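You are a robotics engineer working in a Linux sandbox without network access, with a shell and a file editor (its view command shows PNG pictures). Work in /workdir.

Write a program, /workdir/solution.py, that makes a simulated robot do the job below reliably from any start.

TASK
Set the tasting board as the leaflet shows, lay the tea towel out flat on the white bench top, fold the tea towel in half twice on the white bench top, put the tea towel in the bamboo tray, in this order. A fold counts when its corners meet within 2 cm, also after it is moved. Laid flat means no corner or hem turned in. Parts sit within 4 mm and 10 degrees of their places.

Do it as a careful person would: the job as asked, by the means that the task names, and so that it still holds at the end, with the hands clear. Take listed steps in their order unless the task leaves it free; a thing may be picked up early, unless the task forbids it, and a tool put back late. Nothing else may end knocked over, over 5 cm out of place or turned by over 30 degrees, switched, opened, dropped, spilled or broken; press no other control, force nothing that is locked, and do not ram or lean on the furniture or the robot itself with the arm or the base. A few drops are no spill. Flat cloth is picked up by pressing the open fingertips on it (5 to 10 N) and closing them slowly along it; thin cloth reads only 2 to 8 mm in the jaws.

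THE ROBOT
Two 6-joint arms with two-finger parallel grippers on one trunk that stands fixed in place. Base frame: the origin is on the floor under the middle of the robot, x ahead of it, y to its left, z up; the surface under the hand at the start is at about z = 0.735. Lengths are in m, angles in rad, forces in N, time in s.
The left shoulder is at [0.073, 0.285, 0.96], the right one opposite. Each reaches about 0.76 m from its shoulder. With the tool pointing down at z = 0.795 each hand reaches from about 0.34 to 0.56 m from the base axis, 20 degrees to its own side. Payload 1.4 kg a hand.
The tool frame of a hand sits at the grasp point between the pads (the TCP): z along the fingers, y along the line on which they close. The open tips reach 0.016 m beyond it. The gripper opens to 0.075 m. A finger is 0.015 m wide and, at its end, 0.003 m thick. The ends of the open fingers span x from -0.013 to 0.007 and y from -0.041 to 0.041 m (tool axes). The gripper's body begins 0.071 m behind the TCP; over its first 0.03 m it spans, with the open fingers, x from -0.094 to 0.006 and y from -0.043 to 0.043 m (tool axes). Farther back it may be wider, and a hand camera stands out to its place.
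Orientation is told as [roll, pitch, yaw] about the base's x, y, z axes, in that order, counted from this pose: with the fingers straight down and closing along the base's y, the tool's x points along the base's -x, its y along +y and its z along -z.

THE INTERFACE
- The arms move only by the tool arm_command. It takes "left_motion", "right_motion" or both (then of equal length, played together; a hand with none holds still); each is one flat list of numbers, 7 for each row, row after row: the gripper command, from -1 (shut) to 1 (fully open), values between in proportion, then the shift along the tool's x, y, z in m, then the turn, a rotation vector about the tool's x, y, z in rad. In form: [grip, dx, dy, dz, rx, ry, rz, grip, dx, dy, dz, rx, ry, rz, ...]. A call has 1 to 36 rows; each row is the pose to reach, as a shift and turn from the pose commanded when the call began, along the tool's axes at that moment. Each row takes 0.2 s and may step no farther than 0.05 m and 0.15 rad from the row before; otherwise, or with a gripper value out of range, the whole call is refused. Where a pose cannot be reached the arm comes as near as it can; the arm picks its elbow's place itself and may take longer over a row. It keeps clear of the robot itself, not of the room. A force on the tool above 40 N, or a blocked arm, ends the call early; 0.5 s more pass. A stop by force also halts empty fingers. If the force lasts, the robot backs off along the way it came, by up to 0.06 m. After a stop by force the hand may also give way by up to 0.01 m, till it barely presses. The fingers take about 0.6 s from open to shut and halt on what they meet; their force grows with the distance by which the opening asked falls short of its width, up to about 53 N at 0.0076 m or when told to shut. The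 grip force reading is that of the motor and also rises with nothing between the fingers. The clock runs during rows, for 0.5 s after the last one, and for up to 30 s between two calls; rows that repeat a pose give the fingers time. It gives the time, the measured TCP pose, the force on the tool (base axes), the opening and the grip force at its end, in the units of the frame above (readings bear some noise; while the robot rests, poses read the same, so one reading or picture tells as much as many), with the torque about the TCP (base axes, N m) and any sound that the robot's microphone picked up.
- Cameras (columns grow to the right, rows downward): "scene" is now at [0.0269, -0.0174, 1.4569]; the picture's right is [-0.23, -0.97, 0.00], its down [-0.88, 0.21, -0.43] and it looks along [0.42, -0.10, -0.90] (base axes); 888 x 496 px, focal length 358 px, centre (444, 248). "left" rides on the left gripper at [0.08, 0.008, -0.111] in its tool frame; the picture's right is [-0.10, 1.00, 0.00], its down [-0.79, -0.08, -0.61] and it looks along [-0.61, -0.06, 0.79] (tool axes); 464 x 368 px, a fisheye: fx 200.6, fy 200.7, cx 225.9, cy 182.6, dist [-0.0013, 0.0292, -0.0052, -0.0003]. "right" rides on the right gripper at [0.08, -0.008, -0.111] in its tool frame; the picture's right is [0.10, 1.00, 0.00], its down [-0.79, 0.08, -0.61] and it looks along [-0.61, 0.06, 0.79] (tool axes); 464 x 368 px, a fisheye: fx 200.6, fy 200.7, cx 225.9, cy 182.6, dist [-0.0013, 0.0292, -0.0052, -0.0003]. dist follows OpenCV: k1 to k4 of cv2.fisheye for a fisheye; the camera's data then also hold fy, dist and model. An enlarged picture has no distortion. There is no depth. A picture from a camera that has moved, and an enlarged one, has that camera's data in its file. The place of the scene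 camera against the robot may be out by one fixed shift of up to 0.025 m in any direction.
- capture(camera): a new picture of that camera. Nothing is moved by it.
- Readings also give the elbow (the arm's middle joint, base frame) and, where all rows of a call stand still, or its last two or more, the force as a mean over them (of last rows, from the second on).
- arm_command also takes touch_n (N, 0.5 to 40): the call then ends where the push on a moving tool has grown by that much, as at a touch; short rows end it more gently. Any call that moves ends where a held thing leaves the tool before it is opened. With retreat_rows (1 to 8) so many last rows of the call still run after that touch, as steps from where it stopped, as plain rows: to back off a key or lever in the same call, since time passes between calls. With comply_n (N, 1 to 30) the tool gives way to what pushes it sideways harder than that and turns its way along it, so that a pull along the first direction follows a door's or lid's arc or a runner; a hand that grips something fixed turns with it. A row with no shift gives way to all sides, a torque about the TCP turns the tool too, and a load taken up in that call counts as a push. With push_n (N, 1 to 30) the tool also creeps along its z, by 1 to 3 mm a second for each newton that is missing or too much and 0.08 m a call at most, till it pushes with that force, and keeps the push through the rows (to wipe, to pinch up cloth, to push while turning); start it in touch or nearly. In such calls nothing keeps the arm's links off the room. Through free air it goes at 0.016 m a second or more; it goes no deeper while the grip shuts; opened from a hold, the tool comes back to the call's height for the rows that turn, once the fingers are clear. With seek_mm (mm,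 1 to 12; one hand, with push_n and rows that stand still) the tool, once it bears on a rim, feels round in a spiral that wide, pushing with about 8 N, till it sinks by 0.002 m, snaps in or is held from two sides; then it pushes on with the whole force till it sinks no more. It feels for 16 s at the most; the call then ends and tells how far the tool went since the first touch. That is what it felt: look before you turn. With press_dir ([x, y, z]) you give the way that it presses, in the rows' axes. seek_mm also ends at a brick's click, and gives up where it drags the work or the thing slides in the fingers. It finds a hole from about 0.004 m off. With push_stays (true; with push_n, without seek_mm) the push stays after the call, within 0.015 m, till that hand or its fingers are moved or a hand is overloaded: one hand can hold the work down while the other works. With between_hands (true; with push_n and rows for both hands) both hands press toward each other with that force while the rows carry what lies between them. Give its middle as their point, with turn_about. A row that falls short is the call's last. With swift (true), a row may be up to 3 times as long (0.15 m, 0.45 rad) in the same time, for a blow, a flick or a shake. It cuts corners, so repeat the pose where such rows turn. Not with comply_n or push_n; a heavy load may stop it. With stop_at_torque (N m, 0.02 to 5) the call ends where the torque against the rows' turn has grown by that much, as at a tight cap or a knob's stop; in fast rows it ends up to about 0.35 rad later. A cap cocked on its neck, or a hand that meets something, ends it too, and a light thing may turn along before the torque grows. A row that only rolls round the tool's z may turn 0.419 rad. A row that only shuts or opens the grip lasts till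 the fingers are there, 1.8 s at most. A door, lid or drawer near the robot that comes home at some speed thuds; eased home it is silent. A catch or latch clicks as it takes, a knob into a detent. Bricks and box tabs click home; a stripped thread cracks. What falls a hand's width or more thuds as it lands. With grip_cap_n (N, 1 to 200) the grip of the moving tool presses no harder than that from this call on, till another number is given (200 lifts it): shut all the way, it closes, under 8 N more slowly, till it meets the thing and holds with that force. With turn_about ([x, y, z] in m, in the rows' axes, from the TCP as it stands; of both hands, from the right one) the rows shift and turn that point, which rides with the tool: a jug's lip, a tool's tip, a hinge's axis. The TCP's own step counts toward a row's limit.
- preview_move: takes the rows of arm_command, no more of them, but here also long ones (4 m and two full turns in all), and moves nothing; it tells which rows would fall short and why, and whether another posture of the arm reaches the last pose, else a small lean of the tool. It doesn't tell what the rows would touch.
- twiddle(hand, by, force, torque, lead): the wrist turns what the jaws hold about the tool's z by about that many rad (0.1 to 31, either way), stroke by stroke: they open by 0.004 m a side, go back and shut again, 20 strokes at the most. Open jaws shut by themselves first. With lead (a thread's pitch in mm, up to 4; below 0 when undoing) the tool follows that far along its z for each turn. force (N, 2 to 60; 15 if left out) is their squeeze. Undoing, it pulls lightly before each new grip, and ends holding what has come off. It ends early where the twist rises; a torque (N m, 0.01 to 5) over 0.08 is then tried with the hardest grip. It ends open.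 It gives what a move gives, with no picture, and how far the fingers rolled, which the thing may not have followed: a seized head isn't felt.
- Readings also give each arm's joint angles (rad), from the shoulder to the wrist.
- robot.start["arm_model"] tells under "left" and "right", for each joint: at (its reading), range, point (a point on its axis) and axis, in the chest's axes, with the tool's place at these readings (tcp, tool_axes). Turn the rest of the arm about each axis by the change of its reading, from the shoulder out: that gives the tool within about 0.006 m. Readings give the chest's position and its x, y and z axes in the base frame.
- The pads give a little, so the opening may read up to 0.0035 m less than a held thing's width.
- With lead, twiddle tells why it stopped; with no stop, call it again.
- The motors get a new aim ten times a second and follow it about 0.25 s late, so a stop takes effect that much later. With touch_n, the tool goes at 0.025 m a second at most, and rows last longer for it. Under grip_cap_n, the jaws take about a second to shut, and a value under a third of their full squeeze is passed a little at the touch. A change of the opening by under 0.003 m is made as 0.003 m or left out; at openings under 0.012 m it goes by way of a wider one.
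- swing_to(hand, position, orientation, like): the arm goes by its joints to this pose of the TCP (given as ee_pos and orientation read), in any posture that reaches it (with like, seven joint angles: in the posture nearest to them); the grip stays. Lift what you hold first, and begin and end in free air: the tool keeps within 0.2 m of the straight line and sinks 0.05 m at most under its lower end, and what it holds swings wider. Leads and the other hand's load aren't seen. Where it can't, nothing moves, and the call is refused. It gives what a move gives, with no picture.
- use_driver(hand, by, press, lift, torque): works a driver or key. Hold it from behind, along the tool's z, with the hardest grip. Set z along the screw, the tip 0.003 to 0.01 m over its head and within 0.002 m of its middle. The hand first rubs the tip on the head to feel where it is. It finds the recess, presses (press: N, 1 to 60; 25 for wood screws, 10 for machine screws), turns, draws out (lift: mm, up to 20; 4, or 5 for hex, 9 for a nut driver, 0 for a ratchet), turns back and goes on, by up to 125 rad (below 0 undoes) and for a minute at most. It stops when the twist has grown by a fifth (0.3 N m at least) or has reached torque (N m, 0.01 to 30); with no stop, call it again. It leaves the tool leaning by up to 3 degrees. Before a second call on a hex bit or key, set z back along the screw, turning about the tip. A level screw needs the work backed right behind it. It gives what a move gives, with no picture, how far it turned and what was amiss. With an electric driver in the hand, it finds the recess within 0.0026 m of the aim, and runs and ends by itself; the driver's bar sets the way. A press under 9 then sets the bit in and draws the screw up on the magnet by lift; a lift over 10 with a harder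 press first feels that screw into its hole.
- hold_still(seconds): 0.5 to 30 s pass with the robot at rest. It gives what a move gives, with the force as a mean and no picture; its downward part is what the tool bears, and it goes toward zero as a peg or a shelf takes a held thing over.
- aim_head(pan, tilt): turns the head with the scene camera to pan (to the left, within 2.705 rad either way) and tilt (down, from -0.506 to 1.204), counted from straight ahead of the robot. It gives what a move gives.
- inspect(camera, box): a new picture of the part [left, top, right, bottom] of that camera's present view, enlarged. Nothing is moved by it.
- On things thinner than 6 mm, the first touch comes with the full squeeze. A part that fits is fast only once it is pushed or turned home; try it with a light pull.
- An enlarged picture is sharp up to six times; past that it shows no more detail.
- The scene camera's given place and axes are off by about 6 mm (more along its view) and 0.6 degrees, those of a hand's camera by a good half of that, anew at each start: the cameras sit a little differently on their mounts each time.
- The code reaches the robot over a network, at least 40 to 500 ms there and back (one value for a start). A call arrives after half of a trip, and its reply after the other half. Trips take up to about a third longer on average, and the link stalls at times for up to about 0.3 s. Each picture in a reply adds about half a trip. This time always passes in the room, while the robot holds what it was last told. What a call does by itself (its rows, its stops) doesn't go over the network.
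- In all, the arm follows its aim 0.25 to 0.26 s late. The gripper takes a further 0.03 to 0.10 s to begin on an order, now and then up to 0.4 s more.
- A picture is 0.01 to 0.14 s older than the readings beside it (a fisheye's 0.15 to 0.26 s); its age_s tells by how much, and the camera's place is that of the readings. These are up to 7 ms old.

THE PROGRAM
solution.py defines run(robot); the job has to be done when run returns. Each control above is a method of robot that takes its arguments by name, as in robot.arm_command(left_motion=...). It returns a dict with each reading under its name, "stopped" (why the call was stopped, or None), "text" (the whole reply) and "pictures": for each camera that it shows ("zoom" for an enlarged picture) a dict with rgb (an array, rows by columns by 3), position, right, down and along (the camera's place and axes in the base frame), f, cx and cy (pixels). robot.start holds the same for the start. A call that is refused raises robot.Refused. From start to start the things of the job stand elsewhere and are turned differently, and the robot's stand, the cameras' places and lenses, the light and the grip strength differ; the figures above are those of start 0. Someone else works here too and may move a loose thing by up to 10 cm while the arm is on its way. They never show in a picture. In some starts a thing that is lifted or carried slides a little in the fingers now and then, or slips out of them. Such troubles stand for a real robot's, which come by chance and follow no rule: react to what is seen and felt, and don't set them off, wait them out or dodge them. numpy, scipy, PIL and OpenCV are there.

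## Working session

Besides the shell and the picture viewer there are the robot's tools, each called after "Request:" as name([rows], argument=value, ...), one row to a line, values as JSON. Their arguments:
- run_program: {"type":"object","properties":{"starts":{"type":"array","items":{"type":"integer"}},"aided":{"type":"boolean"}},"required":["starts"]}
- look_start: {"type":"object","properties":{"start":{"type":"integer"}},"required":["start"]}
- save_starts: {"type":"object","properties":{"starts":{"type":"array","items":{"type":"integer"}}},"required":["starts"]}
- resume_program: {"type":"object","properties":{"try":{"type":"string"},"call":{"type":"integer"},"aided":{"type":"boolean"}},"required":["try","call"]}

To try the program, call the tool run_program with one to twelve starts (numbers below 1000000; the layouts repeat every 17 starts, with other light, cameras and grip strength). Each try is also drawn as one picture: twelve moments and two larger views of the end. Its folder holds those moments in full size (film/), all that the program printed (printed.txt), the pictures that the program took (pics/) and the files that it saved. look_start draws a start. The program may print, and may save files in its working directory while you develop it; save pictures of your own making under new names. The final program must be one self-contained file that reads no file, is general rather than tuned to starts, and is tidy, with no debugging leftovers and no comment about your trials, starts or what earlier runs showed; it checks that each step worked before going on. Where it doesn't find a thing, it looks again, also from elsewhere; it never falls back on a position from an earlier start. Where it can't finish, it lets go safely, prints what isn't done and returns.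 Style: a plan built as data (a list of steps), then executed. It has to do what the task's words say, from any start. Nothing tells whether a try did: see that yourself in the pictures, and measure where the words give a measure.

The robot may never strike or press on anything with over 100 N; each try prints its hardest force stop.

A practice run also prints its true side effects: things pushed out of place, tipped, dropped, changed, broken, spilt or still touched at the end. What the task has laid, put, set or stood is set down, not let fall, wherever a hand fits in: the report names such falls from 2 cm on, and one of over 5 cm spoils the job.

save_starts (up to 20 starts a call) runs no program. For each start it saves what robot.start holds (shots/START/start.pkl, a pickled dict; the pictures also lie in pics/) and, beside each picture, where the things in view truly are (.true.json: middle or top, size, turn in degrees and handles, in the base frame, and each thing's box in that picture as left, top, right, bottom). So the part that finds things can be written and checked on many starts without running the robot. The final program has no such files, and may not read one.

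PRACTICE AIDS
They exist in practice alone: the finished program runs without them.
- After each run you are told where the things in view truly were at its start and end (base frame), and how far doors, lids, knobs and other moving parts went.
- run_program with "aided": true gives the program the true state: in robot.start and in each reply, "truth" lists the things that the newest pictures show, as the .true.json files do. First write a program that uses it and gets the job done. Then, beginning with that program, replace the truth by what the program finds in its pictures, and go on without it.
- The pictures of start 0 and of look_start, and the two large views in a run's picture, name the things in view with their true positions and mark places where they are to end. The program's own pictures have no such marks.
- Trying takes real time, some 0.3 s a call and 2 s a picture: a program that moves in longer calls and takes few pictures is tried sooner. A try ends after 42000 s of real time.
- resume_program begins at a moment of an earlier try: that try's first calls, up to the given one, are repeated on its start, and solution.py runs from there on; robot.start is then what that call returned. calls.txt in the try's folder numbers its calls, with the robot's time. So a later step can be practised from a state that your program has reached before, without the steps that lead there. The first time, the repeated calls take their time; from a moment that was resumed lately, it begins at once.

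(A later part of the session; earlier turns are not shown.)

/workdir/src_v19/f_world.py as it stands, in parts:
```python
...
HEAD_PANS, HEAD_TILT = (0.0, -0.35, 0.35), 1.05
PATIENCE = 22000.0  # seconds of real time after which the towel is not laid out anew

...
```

```bash
cd /workdir; sed -i 's/^PATIENCE = 22000.0/PATIENCE = 36000.0/' src/f_world.py; cd dev && python3 build.py final; cd ..; diff final_v19.py solution.py; python3 -m py_compile solution.py && echo compiled; grep -n "has_time" solution.py; grep -nE "dbg|open\(|truth|pickle|np\.load|imread|imwrite" solution.py; cp solution.py final_v20.py; for s in 298 300 303; do stat -c '%y %n' runs/083_start$s/printed.txt; done; ls runs/083_start301/film
```

```text
3060 lines
1115c1115
< PATIENCE = 22000.0  # seconds of real time after which the towel is not laid out anew
---
> PATIENCE = 36000.0  # seconds of real time after which the towel is not laid out anew
compiled
1161:    def has_time(self):
2636:    while job.has_time():
2894:    if corners_apart(job, cloth, quad) > 0.85 * CORNERS_MEET and job.has_time():
3053:        elif step.redo and fresh_starts and job.has_time():
1185:    def in_open(self, point, margin):
1289:                if taken or not self.in_open(spot, 0.005):
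1431:    return [p for p, free in zip(grid, room.distance(grid)) if free > need and job.in_open(p, 0.06)]
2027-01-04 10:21:55.757679044 +0000 runs/083_start298/printed.txt
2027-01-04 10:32:15.721698212 +0000 runs/083_start300/printed.txt
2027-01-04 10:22:42.229680480 +0000 runs/083_start303/printed.txt
00_0s.png
01_61s.png
02_123s.png
03_268s.png
04_440s.png
05_574s.png
06_724s.png
07_860s.png
08_1007s.png
09_1139s.png
10_1176s.png
11_1218s.png
```

Request:
run_program(starts=[306])

```text
start 306: the program ran to its end; ended at 7 s after 10 calls; force stops 0; side effects: none; picture: runs/084_start306/film.png
truly, at the start (base frame, m): tasting board middle [0.426, -0.411, 0.743], turned -80.0 degrees; clay teapot middle [0.303, -0.228, 0.759], turned -94.0 degrees; teapot lid middle [0.256, -0.652, 0.748], turned 47.0 degrees; tasting cup middle [0.224, -0.519, 0.752], turned -142.0 degrees; tasting cup middle [0.268, -0.352, 0.752], turned -75.0 degrees; tasting cup middle [0.375, -0.608, 0.752], turned 158.0 degrees; tea towel middle [0.457, -0.099, 0.75], its own corners [[0.465, 0.023, 0.736], [0.414, -0.08, 0.736], [0.498, -0.199, 0.736], [0.527, -0.047, 0.736]], 32% lying open; white bench top top [0.52, -0.11, 0.735], turned -90.0 degrees; bamboo tray top [0.36, 0.225, 0.739], turned -90.0 degrees; bamboo tray middle [0.36, 0.225, 0.746], turned -90.0 degrees
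truly, at the end (base frame, m): tasting board middle [0.426, -0.411, 0.743], turned -80.0 degrees; clay teapot middle [0.303, -0.228, 0.759], turned -94.0 degrees; teapot lid middle [0.256, -0.652, 0.748], turned 47.0 degrees; tasting cup middle [0.224, -0.519, 0.752], turned -142.0 degrees; tasting cup middle [0.268, -0.352, 0.752], turned -75.0 degrees; tasting cup middle [0.375, -0.608, 0.752], turned 158.0 degrees; tea towel middle [0.457, -0.099, 0.75], its own corners [[0.465, 0.023, 0.736], [0.414, -0.08, 0.736], [0.498, -0.199, 0.736], [0.527, -0.047, 0.736]], 32% lying open; white bench top top [0.52, -0.11, 0.735], turned -90.0 degrees; bamboo tray top [0.36, 0.225, 0.739], turned -90.0 degrees
look the bench over: the scene camera sees the bench too nearly edge-on to work by
look the bench over: the scene camera sees the bench too nearly edge-on to work by
look the bench over: the scene camera sees the bench too nearly edge-on to work by
Not done: look the bench over; put the teapot in its place; put the lid in its place; put the cup 1 in its place; put the cup 2 in its place; put the cup 3 in its place; lay the towel out flat; pull the towel square; fold the towel in half; press the crease flat; iron the corners; turn the towel lengthwise; fold the towel in half again; iron the top corner; check that the corners meet; turn the towel to the tray; put the towel in the tray; check the towel in the tray; check the board; take the hands clear
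```

```bash
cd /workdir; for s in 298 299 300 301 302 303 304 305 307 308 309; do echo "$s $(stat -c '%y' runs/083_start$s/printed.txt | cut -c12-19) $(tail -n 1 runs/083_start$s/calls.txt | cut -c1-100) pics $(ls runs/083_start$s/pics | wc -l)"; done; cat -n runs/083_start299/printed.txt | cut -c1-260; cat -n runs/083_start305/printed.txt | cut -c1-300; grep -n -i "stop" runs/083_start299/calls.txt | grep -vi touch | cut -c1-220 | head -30
```

```text
298 10:21:55 6275 11427.8 s arm_command pics 3564
299 07:29:44 4052 6458.0 s inspect pics 2440
300 10:32:15 7902 11681.4 s inspect pics 4514
301 04:52:21 871 1217.8 s inspect pics 624
302 09:05:43 5597 9031.5 s inspect pics 3160
303 10:22:42 6715 11872.4 s arm_command pics 3918
304 04:55:49 805 1385.2 s inspect pics 628
305 05:51:25 1895 3258.5 s inspect pics 1244
307 05:53:05 2135 3436.3 s inspect pics 1394
308 05:38:21 1984 2734.6 s inspect pics 1276
309 05:27:13 1636 2446.5 s inspect pics 1060
     1	check the towel in the tray: the towel had to be moved off the tray's rim
     2	check the towel in the tray: the corners of the towel in the tray don't meet
     3	lay the towel out flat: the fingers didn't get a good hold of the towel
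     4	lay the towel out flat: stopped in row 2 (left hand): the force on the tool passed its limit at 46 N (the readings are from after the stop); the commanded pose is now the measured one
     5	lay the towel out flat: the fingers don't hold the towel
     6	lay the towel out flat: the fingers didn't get a good hold of the towel
     7	lay the towel out flat: the fingers don't hold the towel
     8	lay the towel out flat: the fingers didn't get a good hold of the towel
     9	check the towel in the tray: the towel had to be moved off the tray's rim
    10	check the towel in the tray: the corners of the towel in the tray don't meet
    11	lay the towel out flat: the right hand's way is out of reach
    12	lay the towel out flat: the right hand's way is out of reach
    13	lay the towel out flat: the right hand's way is out of reach
    14	lay the towel out flat: the right hand's way is out of reach
    15	check the towel in the tray: the towel had to be moved off the tray's rim
    16	check the towel in the tray: the corners of the towel in the tray don't meet
    17	lay the towel out flat: stopped in row 23 (right hand): the force on the tool passed its limit at 40 N (the readings are from after the stop) (hand on the other arm); the commanded pose is now the measured one
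    18	lay the towel out flat: stopped in row 7 (right hand): the force on the tool passed its limit at 40 N (the readings are from after the stop) (hand on the other arm); the commanded pose is now the measured one
    19	lay the towel out flat: stopped in row 8 (left hand): the force on the tool passed its limit at 43 N (the readings are from after the stop) (hand on the other arm); the commanded pose is now the measured one
    20	lay the towel out flat: stopped in row 7 (right hand): the force on the tool passed its limit at 42 N (the readings are from after the stop) (hand on the other arm); the commanded pose is now the measured one
    21	lay the towel out flat: stopped in row 7 (right hand): the force on the tool passed its limit at 43 N (the readings are from after the stop) (hand on the other arm); the commanded pose is now the measured one
    22	lay the towel out flat: stopped in row 7 (left hand): the force on the tool passed its limit at 42 N (the readings are from after the stop) (hand on the other arm); the commanded pose is now the measured one
    23	lay the towel out flat: stopped in row 7 (left hand): the force on the tool passed its limit at 44 N (the readings are from after the stop) (hand on the other arm); the commanded pose is now the measured one
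    24	lay the towel out flat: stopped in row 8 (left hand): the force on the tool passed its limit at 40 N (the readings are from after the stop) (hand on the other arm); the commanded pose is now the measured one
    25	lay the towel out flat: the right hand's way is out of reach
    26	lay the towel out flat: the fingers didn't get a good hold of the towel
    27	check the towel in the tray: the towel had to be moved off the tray's rim
    28	Done.
     1	check the towel in the tray: the corners of the towel in the tray don't meet
     2	lay the towel out flat: stopped in row 1 (left hand): the arm was blocked (arm near the other arm); the commanded pose is now the measured one
     3	lay the towel out flat: stopped in row 1 (left hand): the arm was blocked (arm near the other arm); the commanded pose is now the measured one
     4	lay the towel out flat: stopped in row 3 (right hand): the arm was blocked; the commanded pose is now the measured one
     5	lay the towel out flat: the fingers didn't get a good hold of the towel
     6	lay the towel out flat: the fingers didn't get a good hold of the towel
     7	Done.
```

```bash
cd /workdir; cat src/j_towel.py
```

```text
# ---------------------------------------------------------------- laying the towel out flat

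INSET = 0.011  # how far inside the towel's edge the fingertips stand
CORNER_OPENINGS, HEM_OPENING = (0.041, 0.048), 0.043
CORNER_DIP, HEM_DIP = 0.015, 0.025  # how much the hand tilts so that the finger which gathers the cloth bears on it
STRIP = 0.024  # how far from the hem the outer fingers stand when the towel is taken by it
SWEEP = 0.07  # the pace at which a hanging hem meets the bench, so that it bends away behind even if it is curled
SKIM = 0.06  # how much the hand tilts so that the finger which irons a corner passes just over the towel
ARCH_SPANS, ARCH = (0.024, 0.031, 0.038, 0.045), 0.0055  # the openings from which the fingers arch a corner, and by how much
RIDGE = 0.004  # how much more a hem may fall short once it has been pulled out as far as it goes
HIGHEST_TIPS = np.array([0.012, 0.018, 0.018, 0.012])  # a near corner that stands higher would hook under in the fold
SPLAY = 0.028  # how far the fingers go inward as they come down on a raised hem
DRAW_ON = 0.015  # how far the towel is drawn on as it is let go
LEAST_APART = 0.16  # how far the hands keep apart while the towel hangs from them
FAR_SIDE, NEAR_SIDE = 1, 3


def look_at_towel(job, layers=1):
    view = job.survey()
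    points = cloth_points(view, job.bench)
    close = job.rig.zoom("scene", view, np.concatenate([points + 0.03 * way for way in (*np.eye(3), *-np.eye(3))]))
    dbg("TRUE", "look")
    return Cloth(close, points, BENCH_Z + 0.001 * layers)


def border_of(corners):
    return np.concatenate([np.linspace(a, b, 6, endpoint=False) for a, b in zip(corners, np.roll(corners, -1, 0))])


def choose_place(job):
    """The pose for the flat towel that has the most room round it and its corners in easy reach."""
    room, half = Room(job.blocks()), TOWEL_SIDE / 2
    rim = border_of(SQUARE * half)
    run_up = np.linspace([half + 0.07, -half], [half + 0.07, half], 6)

    def cost(place):
        border, corners = place(lifted(rim, 0.0)), place(lifted(SQUARE * half, 0.0))
        reach = norm((corners - [shoulder(hand) for hand in ("right", "right", "left", "left")])[:, :2])
        shortfalls = [0.08 - room.distance(border).min(), 0.04 - room.distance(place(lifted(run_up, 0.0))).min(),
                      0.06 + beyond_edge(job.bench, BENCH_HALF, corners).max(), 0.3 - corners[:, 0].min(),
                      reach.max() - 0.52, 0.1 * abs(place.yaw)]
        return np.maximum(shortfalls, 0) ** 2 @ [1.5, 0.5, 2, 1, 1, 1]

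    best = min((upright([x, y, BENCH_Z], yaw) for x in np.arange(0.36, 0.52, 0.01) for y in np.arange(-0.2, 0.4, 0.015)
                for yaw in np.arange(-4, 5) * 0.1), key=cost)
    if room.distance(best(lifted(rim, 0.0))).min() < 0:
        raise Undone("there is no room for the flat towel where both hands reach it")
    return best


def corner_nips(cloth, opening, point, along_edge, along_side):
    """The nips with the outer finger in a corner, from the directions of the edge to be held and of the other one."""
    outer, nips, side = cloth.inset(point, INSET), [], np.sign(cross(along_edge, along_side))
    for angle in np.arange(-1, 8) * np.pi / 12 + 0.05:
        inward = heading(bearing(along_edge) + side * angle)
        if cloth.depth_at(outer + np.outer([0.5, 1], opening * inward)).min() > 0.6 * INSET:
            nips.append(Nip(outer + opening / 2 * inward, -inward, opening, 0.9 * abs(angle - np.pi / 4),
                            opening / 2, CORNER_DIP))
    return nips


def on_creases(job, cloth, *corners):
    """On how many of the towel's likely creases these corners lie together."""
    return sum(min((corner.point - cloth.middle) @ way for corner in corners) > 0.02
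               for way, area in job.creases if cloth.area < area)


def pair_worth(job, cloth, a, b):
    """How likely two corners, b next along the outline from a, are the ends of one hem."""
    apart = norm(a.point - b.point)
    length = min(apart / TOWEL_SIDE, 1.0) if apart < 1.12 * TOWEL_SIDE else 0.3
    trust = (a.trust + 0.1) * (b.trust + 0.1) * 0.1 ** on_creases(job, cloth, a, b)
    return trust * length / (1 + min(cloth.bow(a, b) / 0.04, 1.5))


def choose_corners(job, cloth, opening, doubt):
    """Pinches at the two corners that promise to open the towel most; None if no two are in reach.

    Doubt mixes the choice up."""
    corners = [corner._replace(trust=corner.trust * math.exp(doubt * job.chance.normal())) for corner in cloth.corners()]
    pairs = sorted(itertools.permutations(corners, 2), key=lambda pair: -pair_worth(job, cloth, *pair))
    best = (0.0, None)
    for a, b in pairs[:14]:
        worth = pair_worth(job, cloth, a, b)
        if worth < best[0]:
            break
        nips = [corner_nips(cloth, opening, a.point, a.ahead, a.back), corner_nips(cloth, opening, b.point, b.back, b.ahead)]
        for hands, edge in ((("left", "right"), a.point - b.point), (("right", "left"), b.point - a.point)):
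            turn = abs(wrap(bearing(edge) - np.pi / 2))
            pinches = plan_pinches(job, dict(zip(hands, nips))) if turn < 1.75 else None
            merit = worth * np.clip(ease_of(pinches) + 0.5 - 0.25 * turn, 0.05, 1.0)
            if pinches and merit > best[0] and can_pinch(job, pinches):
                best = (merit, pinches)
    dbg("pair", best[0], *best[2:], *[(h, p.nip.spot.round(3).tolist(), round(tool_yaw(p.tool), 2), round(p.ease, 2)) for h, p in (best[1] or {}).items()])
    return best[1]


def shake_out(job, cloth, layers):
    """Lifts the towel with one hand, by a loose corner if it can, and trails it down across its place."""
    place, room, opening = job.place, Room(job.blocks(tray_open=True)), max(CORNER_OPENINGS)
    nips = [nip._replace(cost=nip.cost + 0.5 * (1 - corner.trust) + 0.6 * on_creases(job, cloth, corner))
            for corner in cloth.corners() for nip in corner_nips(cloth, opening, corner.point, corner.ahead, corner.back)]
    nips += [Nip(cloth.core(0.04), heading(angle), opening, 1.5, opening / 2, CORNER_DIP)
             for angle in np.arange(4) * np.pi / 4]
    pinches = easiest_pinch(job, nips, tray_open=True)
    if not pinches:
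        raise Trouble("no hand reaches the towel")
    pinch(job, cloth, pinches, 7.0, 0.005, layers)
    job.creases, job.mended = [], {}
    (hand, (_, nip, tool)), = pinches.items()
    way, out = job.outer[hand] * place.R[:2, 1], facing_out(hand, nip.spot)
    turn, top = wrap(tool_yaw(tool) - out) + wrap(out - place.yaw), place.p[:2] - 0.14 * way
    steps = [(nip.spot + share * (top - nip.spot), rise, (1 - share) * turn)
             for share, rise in ((0.0, 0.1), (0.15, 0.25), (0.55, 0.36), (1.0, 0.38))]
    steps += [(top + by * way, rise, 0.0) for by, rise in ((0.14, 0.19), (0.24, 0.05), (0.27, 0.02))]
    haul(job, {hand: [holding_at(job, room, hand, at(point, BENCH_Z + rise), tool_axes(place.yaw + angle, 0.1))[1]
                      for point, rise, angle in steps]})
    dbg("TRUE", "laid")
    smooth_out(job, [hand], opening, DRAW_ON * way)


def held_edge(points):
    """The middle between the hands' points, and the way from the right one to the left one."""
    return (points["left"] + points["right"]) / 2, (points["left"] - points["right"])[:2]


def side_by_side(job, middles, edge, axes):
    """Ways for the hands that hold the ends of an edge; they turn toward parallel where they would come too close."""
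    room, ways = Room(job.blocks(tray_open=True)), {hand: [] for hand in SIDES}
    toe = {hand: wrap(bearing(R[:, 1]) - bearing(edge)) for hand, R in axes.items()}
    for middle in middles:
        trials = ({hand: holding_at(job, room, hand, middle + side / 2 * at(edge, 0),
                                    rot(-UP * share * toe[hand]) @ axes[hand])[1]
                   for hand, side in SIDES.items()} for share in np.arange(7) * 0.25)
        tried = []
        for poses in trials:
            tried.append((job.rig.gap(poses, HOLDING_BALLS), poses))
            if tried[-1][0] > 0.028:
                break
        for hand, pose in max(tried, key=lambda trial: trial[0])[1].items():
            ways[hand].append(pose)
    return ways


def lift_by_edge(job, pinches, high, turn):
    """Lifts the held edge till its middle is at a point, turning it on the way; gives the hands' axes there."""
    middle, edge = held_edge({hand: tips_of(job.rig.pose(hand)) for hand in SIDES})
    ways = {hand: [] for hand in SIDES}
    for share, rise in ((0.05, 0.25), (0.25, 0.6), (0.6, 0.9), (1.0, 1.0)):
        spin, point = rot(UP * turn * share), middle + (high - middle) * [share, share, rise]
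        apart = max(norm(edge), min(norm(edge) + 0.12 * rise, LEAST_APART))
        step = side_by_side(job, [point], spin @ at(apart * unit(edge), 0),
                            {hand: spin @ pinches[hand].tool.R for hand in SIDES})
        ways = {hand: way + step[hand] for hand, way in ways.items()}
    haul(job, ways)
    return {hand: way[-1].R for hand, way in ways.items()}


def hang_up(job, cloth, pinches):
    """Lifts the towel by two corners and stretches it between them over its place.

    Gives the turn that this took, and how far the hands are apart."""
    rig, place = job.rig, job.place
    pinch(job, cloth, pinches, 7.0, 0.005)
    job.creases, job.mended = [], {}
    _, edge = held_edge({hand: tips_of(rig.pose(hand)) for hand in SIDES})
    turn, high = wrap(bearing(place.R[:, 1]) - bearing(edge)), at(place.p, BENCH_Z + 1.08 * TOWEL_SIDE)
    axes, apart = lift_by_edge(job, pinches, high, turn), max(norm(edge), LEAST_APART)
    for wanted in np.arange(apart + 0.012, 1.4 * TOWEL_SIDE, 0.02):
        haul(job, side_by_side(job, [high], wanted * place.R[:, 1], axes), pace=0.01)
        apart = norm(tips_of(rig.pose("left")) - tips_of(rig.pose("right")))
        if wanted - apart > 0.012:
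            break
    dbg("TRUE", "hung", apart)
    return turn, max(apart - 0.003, LEAST_APART)


def trail_down(job, pinches, turn, apart, goal, way, length):
    """Lays the hanging towel down, going this way, till the fingertips are at a goal with so much of it behind them."""
    room, end = Room(job.blocks()), goal[2] - BENCH_Z
    axes = {hand: rot(UP * turn) @ tool_axes(tool_yaw(pinches[hand].tool), 0.1) for hand in SIDES}
    for run_up in length + np.arange(0.065, 0.01, -0.01):
        steps = ((run_up, length + 0.035), (run_up - 0.1, length - 0.035), (0.45 * length + 0.01, 0.45 * length + 0.01),
                 (0.04, end + 0.015), (0.0, end))
        ways = side_by_side(job, [at(goal - back * way, BENCH_Z + rise) for back, rise in steps],
                            apart * job.place.R[:, 1], axes)
        if min(room.gap(poses[0], HOLDING_BALLS) for poses in ways.values()) > 0.012:
            break
    haul(job, {hand: poses[:1] for hand, poses in ways.items()}, pace=0.02)
    job.rig.grip(SIDES, 0.0, rows=5)
    dbg("TRUE", "ready", [job.rig.pose(h).R[:, 2].round(2).tolist() for h in SIDES])
    haul(job, {hand: poses[1:] for hand, poses in ways.items()}, pace=[SWEEP, 0.045, 0.035, 0.02], turn=0.25)
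    dbg("TRUE", "laid")


def lay_out(job, cloth, pinches, inset):
    """Lifts the towel by two corners, so far inside them, and lays it down again with the same face up."""
    middle, edge = held_edge({hand: each.nip.spot for hand, each in pinches.items()})
    way, opening = job.place.R[:, 0] * np.sign(cross(edge, cloth.middle - middle)), pinches["left"].nip.opening
    turn, apart = hang_up(job, cloth, pinches)
    outward = np.mean([rot(UP * turn) @ at(each.nip.way, 0) for each in pinches.values()], 0)
    length = TOWEL_SIDE - inset - opening * np.clip(outward @ way, 0, 1)
    goal = job.place.p + (length - TOWEL_SIDE / 2 - DRAW_ON) * way + (inset + 0.004 + BACK) * UP
    trail_down(job, pinches, turn, apart, goal, way, length)
    smooth_out(job, SIDES, opening, DRAW_ON * way[:2])
    job.creases = [(way[:2], 1.15 * cloth.area)]


def hem_pinches(job, cloth, square):
    """Pinches at both ends of the near hem that close across it, and how far the outer fingers are from it."""
    middles, hem = middles_of(square), unit(square[3] - square[0])
    out = unit(middles[NEAR_SIDE] - middles[FAR_SIDE])
    for inset in (STRIP, STRIP + 0.014):
        spot = cloth.edge_toward(square.mean(0), out) - (inset + HEM_OPENING / 2) * out
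        reach = {hand: min(norm(cloth.edge_toward(finger, side * hem) - finger)
                           for finger in spot + np.outer([-0.5, 0.5], HEM_OPENING * out)) for hand, side in SIDES.items()}
        nips = {hand: [Nip(spot + (reach[hand] - by) * side * hem, out, HEM_OPENING, 15 * (by - INSET),
                           HEM_OPENING / 2, HEM_DIP)
                       for by in (INSET, INSET + 0.015)] for hand, side in SIDES.items()}
        pinches = checked_pinches(job, nips) if min(reach.values()) > 0.11 else None
        if pinches:
            return pinches, inset
    return None, None


def turn_over(job, cloth, pinches, inset):
    """Lifts the towel by its near hem and lays it down the other way up, so that what was tucked under lies on top."""
    way, length = job.place.R[:, 0], TOWEL_SIDE - inset - HEM_OPENING
    near = job.place(lifted(SQUARE[[0, 3]] * TOWEL_SIDE / 2, 0.0))
    closer = np.clip(min(-0.01 - beyond_edge(job.bench, BENCH_HALF, near).max(), near[:, 0].min() - 0.255), 0, 0.06)
    goal = job.place.p + (length - TOWEL_SIDE / 2 - closer) * way + 0.009 * UP
    trail_down(job, pinches, *hang_up(job, cloth, pinches), goal, way, length)
    release(job, {hand: 0.02 * way for hand in SIDES}, 0.02)
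    job.turned_over = True


def iron(job, cloth, gap, layers=1):
    """Takes the curl out of a corner.

    One finger pins the towel while the other strokes out over the corner, in steps; at each it arches the cloth a little."""
    wide, narrow, pin = 0.07, 0.013, max(0.06, 2.2 * gap.cut + 0.02)
    pinches = easiest_pinch(job, [Nip(gap.point - (pin - wide / 2) * way, way, wide, abs(angle), (wide - narrow) / 2, -SKIM)
                                  for angle in (-0.4, -0.2, 0.0, 0.2, 0.4) for way in [heading(bearing(gap.way) + angle)]])
    for hand, (ease, nip, tool) in (pinches or {}).items():
        start = nip._replace(spot=nip.spot - nip.slide * nip.way, opening=narrow)
        press_on(job, cloth, {hand: Pinch(ease, start, when_shut(nip, tool))}, 7.0, 0.003, layers)
        stroked = max(0.018, pin - wide)
        foot = stroked + ARCH_SPANS[0]
        stances = [(-SKIM, pin, pin - narrow), (-SKIM, pin, stroked), (SKIM, foot, stroked), (0.0, foot, stroked + ARCH)]
        for span in ARCH_SPANS[1:]:
            stances += [(-1.5 * SKIM, foot, foot - span), (0.0, foot, foot - span + ARCH)]
        walk_fingers(job, hand, rot(at(SKIM * across(nip.way), 0)) @ tool.R, gap.point, nip.way, stances)
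        lift_off(job, [hand])


def pull_hem(job, cloth, gap):
    """Pins the towel with one hand; the other comes down on a raised hem with an inward stroke that splays it, and pulls."""
    rig, out, hem = job.rig, at(gap.way, 0), across(gap.way)
    crest = job.scene.on_level(job.scene.project(at(gap.point - gap.size * gap.way, BENCH_Z)), BENCH_Z + 0.012)[:2]
    half = ((gap.point - crest) @ gap.way + SPLAY - 0.012) / 2
    pull = [Nip(crest + (half - SPLAY) * gap.way, hem, FULL_OPENING)]
    pin = [Nip(gap.point - 0.26 * gap.way + aside * hem, heading(bearing(hem) + angle), FULL_OPENING,
               0.2 * abs(angle) + 4 * abs(aside))
           for aside in np.arange(-3, 4) * 0.03 for angle in (-0.6, 0.0, 0.6)
           if abs((gap.point - cloth.middle) @ hem + aside) < 0.1]
    puller = max(SIDES, key=lambda hand: ease_of(plan_pinches(job, {hand: pull, OTHER[hand]: pin}, spare=half)))
    pinches = checked_pinches(job, {puller: pull, OTHER[puller]: pin}, spare=half)
    if not pinches:
        return
    down = {hand: each.tool.shifted(-half * out * (hand == puller)) for hand, each in pinches.items()}
    come_over(job, cloth, pinches)
    for hand in SIDES:
        above = down[hand].shifted(0.021 * UP + SPLAY * out * (hand == puller))
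        push_on(rig, {hand: [above]}, pace=0.012)
        sight_close(job, hand, cloth, pinches[hand].nip.spot, 0.002)
        rig.settle(hand, above)
    dbg("TRUE", "above", puller, (rig.pose(puller).p - down[puller].p) * 1e3)
    push_on(rig, {hand: [pose] for hand, pose in down.items()}, pace=0.004, then_press=7.0)
    dbg("TRUE", "splayed", (rig.pose(puller).p - down[puller].p) * 1e3)
    push_on(rig, {puller: [rig.pose(puller).shifted(free_stroke(job, puller, 2 * half * gap.way, FULL_OPENING))]},
            pace=0.005, press=7.0)
    dbg("TRUE", "pulled", (rig.pose(puller).p - down[puller].p) * 1e3, 2e3 * half, [rig.state[h + "_contact_force"] for h in SIDES])
    lift_off(job, SIDES)


def flaws_among(gaps, leeway):
    """By the number of a gap that tells of a corner or a hem that is turned in: how large the flaw is."""
    corners = {number: gap.cut for number, gap in enumerate(gaps[:4])
               if gap.cut > 0.0085 + leeway / 4 or gap.size > 0.02 + leeway}
    return corners | {number: gap.size for number, gap in enumerate(gaps) if number >= 4 and gap.size > 0.01 + leeway}


def corner_heights(job, cloth, square):
    """How high the hands' cameras show the corners' tips to stand."""
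    pinches = checked_pinches(job, crease_nips(FIRST_FOLD, middles_of(square)[[0, 2]]))
    if not pinches:
        return np.zeros(4)
    come_over(job, cloth, pinches)
    right, left = job.hand_view("right"), job.hand_view("left")
    dbg("HEIGHTS", 1e3 * np.array([cloth.tip_height(corner, view) for corner, view in zip(square, (right, right, left, left))]), square.round(3).tolist())
    return np.array([cloth.tip_height(corner, view) for corner, view in zip(square, (right, right, left, left))])


def mend(job, cloth, gaps, flaws, tries):
    """Pulls out a hem or irons a corner, so many times or while that gains; False if there is nothing to try."""
    for number, size in sorted(flaws.items(), key=lambda flaw: (flaw[0] < 4, -flaw[1])):
        before = job.mended.setdefault(number, [])
        if 0.008 < size < 0.042 and (len(before) < tries or size < min(before) - 0.004):
            before.append(size)
            dbg("MEND", number, size)
            (iron if number < 4 else pull_hem)(job, cloth, gaps[number])
            return True
    return False


def lay_anew(job, cloth, square):
    """Lifts the towel and lays it down again: by a hem if its square is known, else by two corners, else by one."""
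    on_tray = job.tray and np.mean(beyond_edge(job.tray, TRAY_HALF, lifted(cloth.line, BENCH_Z)) < 0) > 0.4
    setbacks = 6 if on_tray or len(job.creases) > 1 else job.setbacks % 7
    job.lays, job.setbacks = job.lays + 1, job.setbacks + 1
    pinches, inset = hem_pinches(job, cloth, square) if square is not None and setbacks < 3 else (None, None)
    if pinches:
        dbg("LAY", "lay_out" if job.turned_over else "turn_over", inset)
        (lay_out if job.turned_over else turn_over)(job, cloth, pinches, inset)
    elif setbacks < 6 and (pinches := choose_corners(job, cloth, CORNER_OPENINGS[job.lays % 2], 0.1 * min(job.lays - 1, 4))):
        dbg("LAY", "lay_out", INSET)
        lay_out(job, cloth, pinches, INSET)
    else:
        dbg("LAY", "shake", on_tray)
        shake_out(job, cloth, 8 if on_tray else 2)
    job.setbacks = 0


def spread(job):
    """Lays the towel out flat: by two corners till it is open, then by a hem, over and back, till nothing is turned in."""
    for hand in SIDES:
        tune(job, hand)
    job.creases, job.folds = [(way, 0.75 * TOWEL_SIDE ** 2) for way in job.folds] or job.creases, []
    while job.has_time():
        cloth, job.place, turned = look_at_towel(job), choose_place(job), job.turned_over
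        if cloth.area < (0.65 if turned else 0.8) * TOWEL_SIDE ** 2:
            lay_anew(job, cloth, None)
            continue
        square, leeway = cloth.square(job.place.yaw, FAR_SIDE if turned else None), min(0.0002 * job.lays, 0.004)
        gaps = cloth.gaps(square)
        dbg("GAPS", turned, *[f"{g.size * 1e3:.0f}/{g.cut * 1e3:.0f}" for g in gaps[:4]], *["|" + ",".join(f"{g.size * 1e3:.0f}" for g in gaps[k:k + 3]) for k in (4, 7, 10, 13)], cloth.area / TOWEL_SIDE ** 2)
        flaws = {number: size for number, size in flaws_among(gaps, leeway).items() if number in (0, 3) or not turned}
        worst = max(gap.size for gap in gaps)
        if (worst < 0.05 or turned) and mend(job, cloth, gaps, flaws, 1):
            continue
        if not turned and not flaws_among(gaps, leeway + RIDGE):
            heights = corner_heights(job, cloth, square)
            if mend(job, cloth, gaps, {number: height for number, height in enumerate(heights) if height > 0.009}, 2):
                continue
            if (heights < HIGHEST_TIPS + leeway).all():
                job.creases, job.lays, job.curled_end = [], 0, 1.0 if heights[1] > heights[2] else -1.0
                return
        lay_anew(job, cloth, square if worst < (0.11 if turned else 0.06) else None)
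    raise Undone("the towel doesn't come out flat")


def pull_square(job):
    """Pulls the flat towel out along its shorter diagonal, since wrinkles across that would skew the folds."""
    rig, cloth = job.rig, look_at_towel(job)
    tips = np.array([gap.point for gap in cloth.gaps(cloth.square(job.place.yaw))[:4]])
    lengths = norm(tips[2:] - tips[:2])
    right, left = tips[np.argmin(lengths)::2]
    outward = {"left": unit(left - right), "right": unit(right - left)}
    nips = {hand: [Nip(tip - inset * way, heading(bearing(way) + angle), HEM_OPENING,
                       10 * inset + 0.2 * abs(math.cos(angle)))
                   for inset in (0.045, 0.07) for angle in np.arange(4) * np.pi / 4]
            for (hand, way), tip in zip(outward.items(), (left, right))}
    pinches = checked_pinches(job, nips) if np.ptp(lengths) > 0.008 else None
    dbg("DIAGONALS", lengths, bool(pinches))
    if pinches:
        press_on(job, cloth, pinches, 7.0, 0.008)
        push_on(rig, {hand: [rig.pose(hand).shifted(free_stroke(job, hand, 0.025 * way, HEM_OPENING))]
                      for hand, way in outward.items()}, pace=0.005, press=7.0)
        dbg("TRUE", "stretched")
        lift_off(job, SIDES)


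def put_cloth_down(job, hands):
    """Lowers whatever these hands still hold of the towel onto the bench, and lets it go."""
    rig = job.rig
    holding = [hand for hand in hands if rig.width(hand) > 0.35 * LAYER and rig.pose(hand).p[2] > BENCH_Z + 0.05]
    if len(holding) == 1:
        empty = OTHER[holding[0]]
        rig.grip([empty], 0.036)
        job.park([empty])
    if holding:
        tips = {hand: tips_of(rig.pose(hand)) for hand in holding}
        middle = sum(tips.values()) / len(tips)
        over = at(job.place.p + 0.05 * job.place.R[:, 0], max(middle[2], BENCH_Z + 0.1))
        down = at(job.place.p - 0.07 * job.place.R[:, 0], BENCH_Z + 0.02)
        points = {hand: [p + at(tip - middle, 0) for p in (over, (over + down) / 2, down)] for hand, tip in tips.items()}
        push_on(rig, along(job, points, {hand: tool_axes(tool_yaw(rig.pose(hand)), 0.1) for hand in holding}))
    holding = holding or hands
    if all(hand in job.outer and rig.pose(hand).p[2] < BENCH_Z + 0.06 for hand in holding):
        smooth_out(job, holding, HEM_OPENING, np.zeros(2))
    else:
        release(job, {hand: np.zeros(2) for hand in holding}, 0.036)
```

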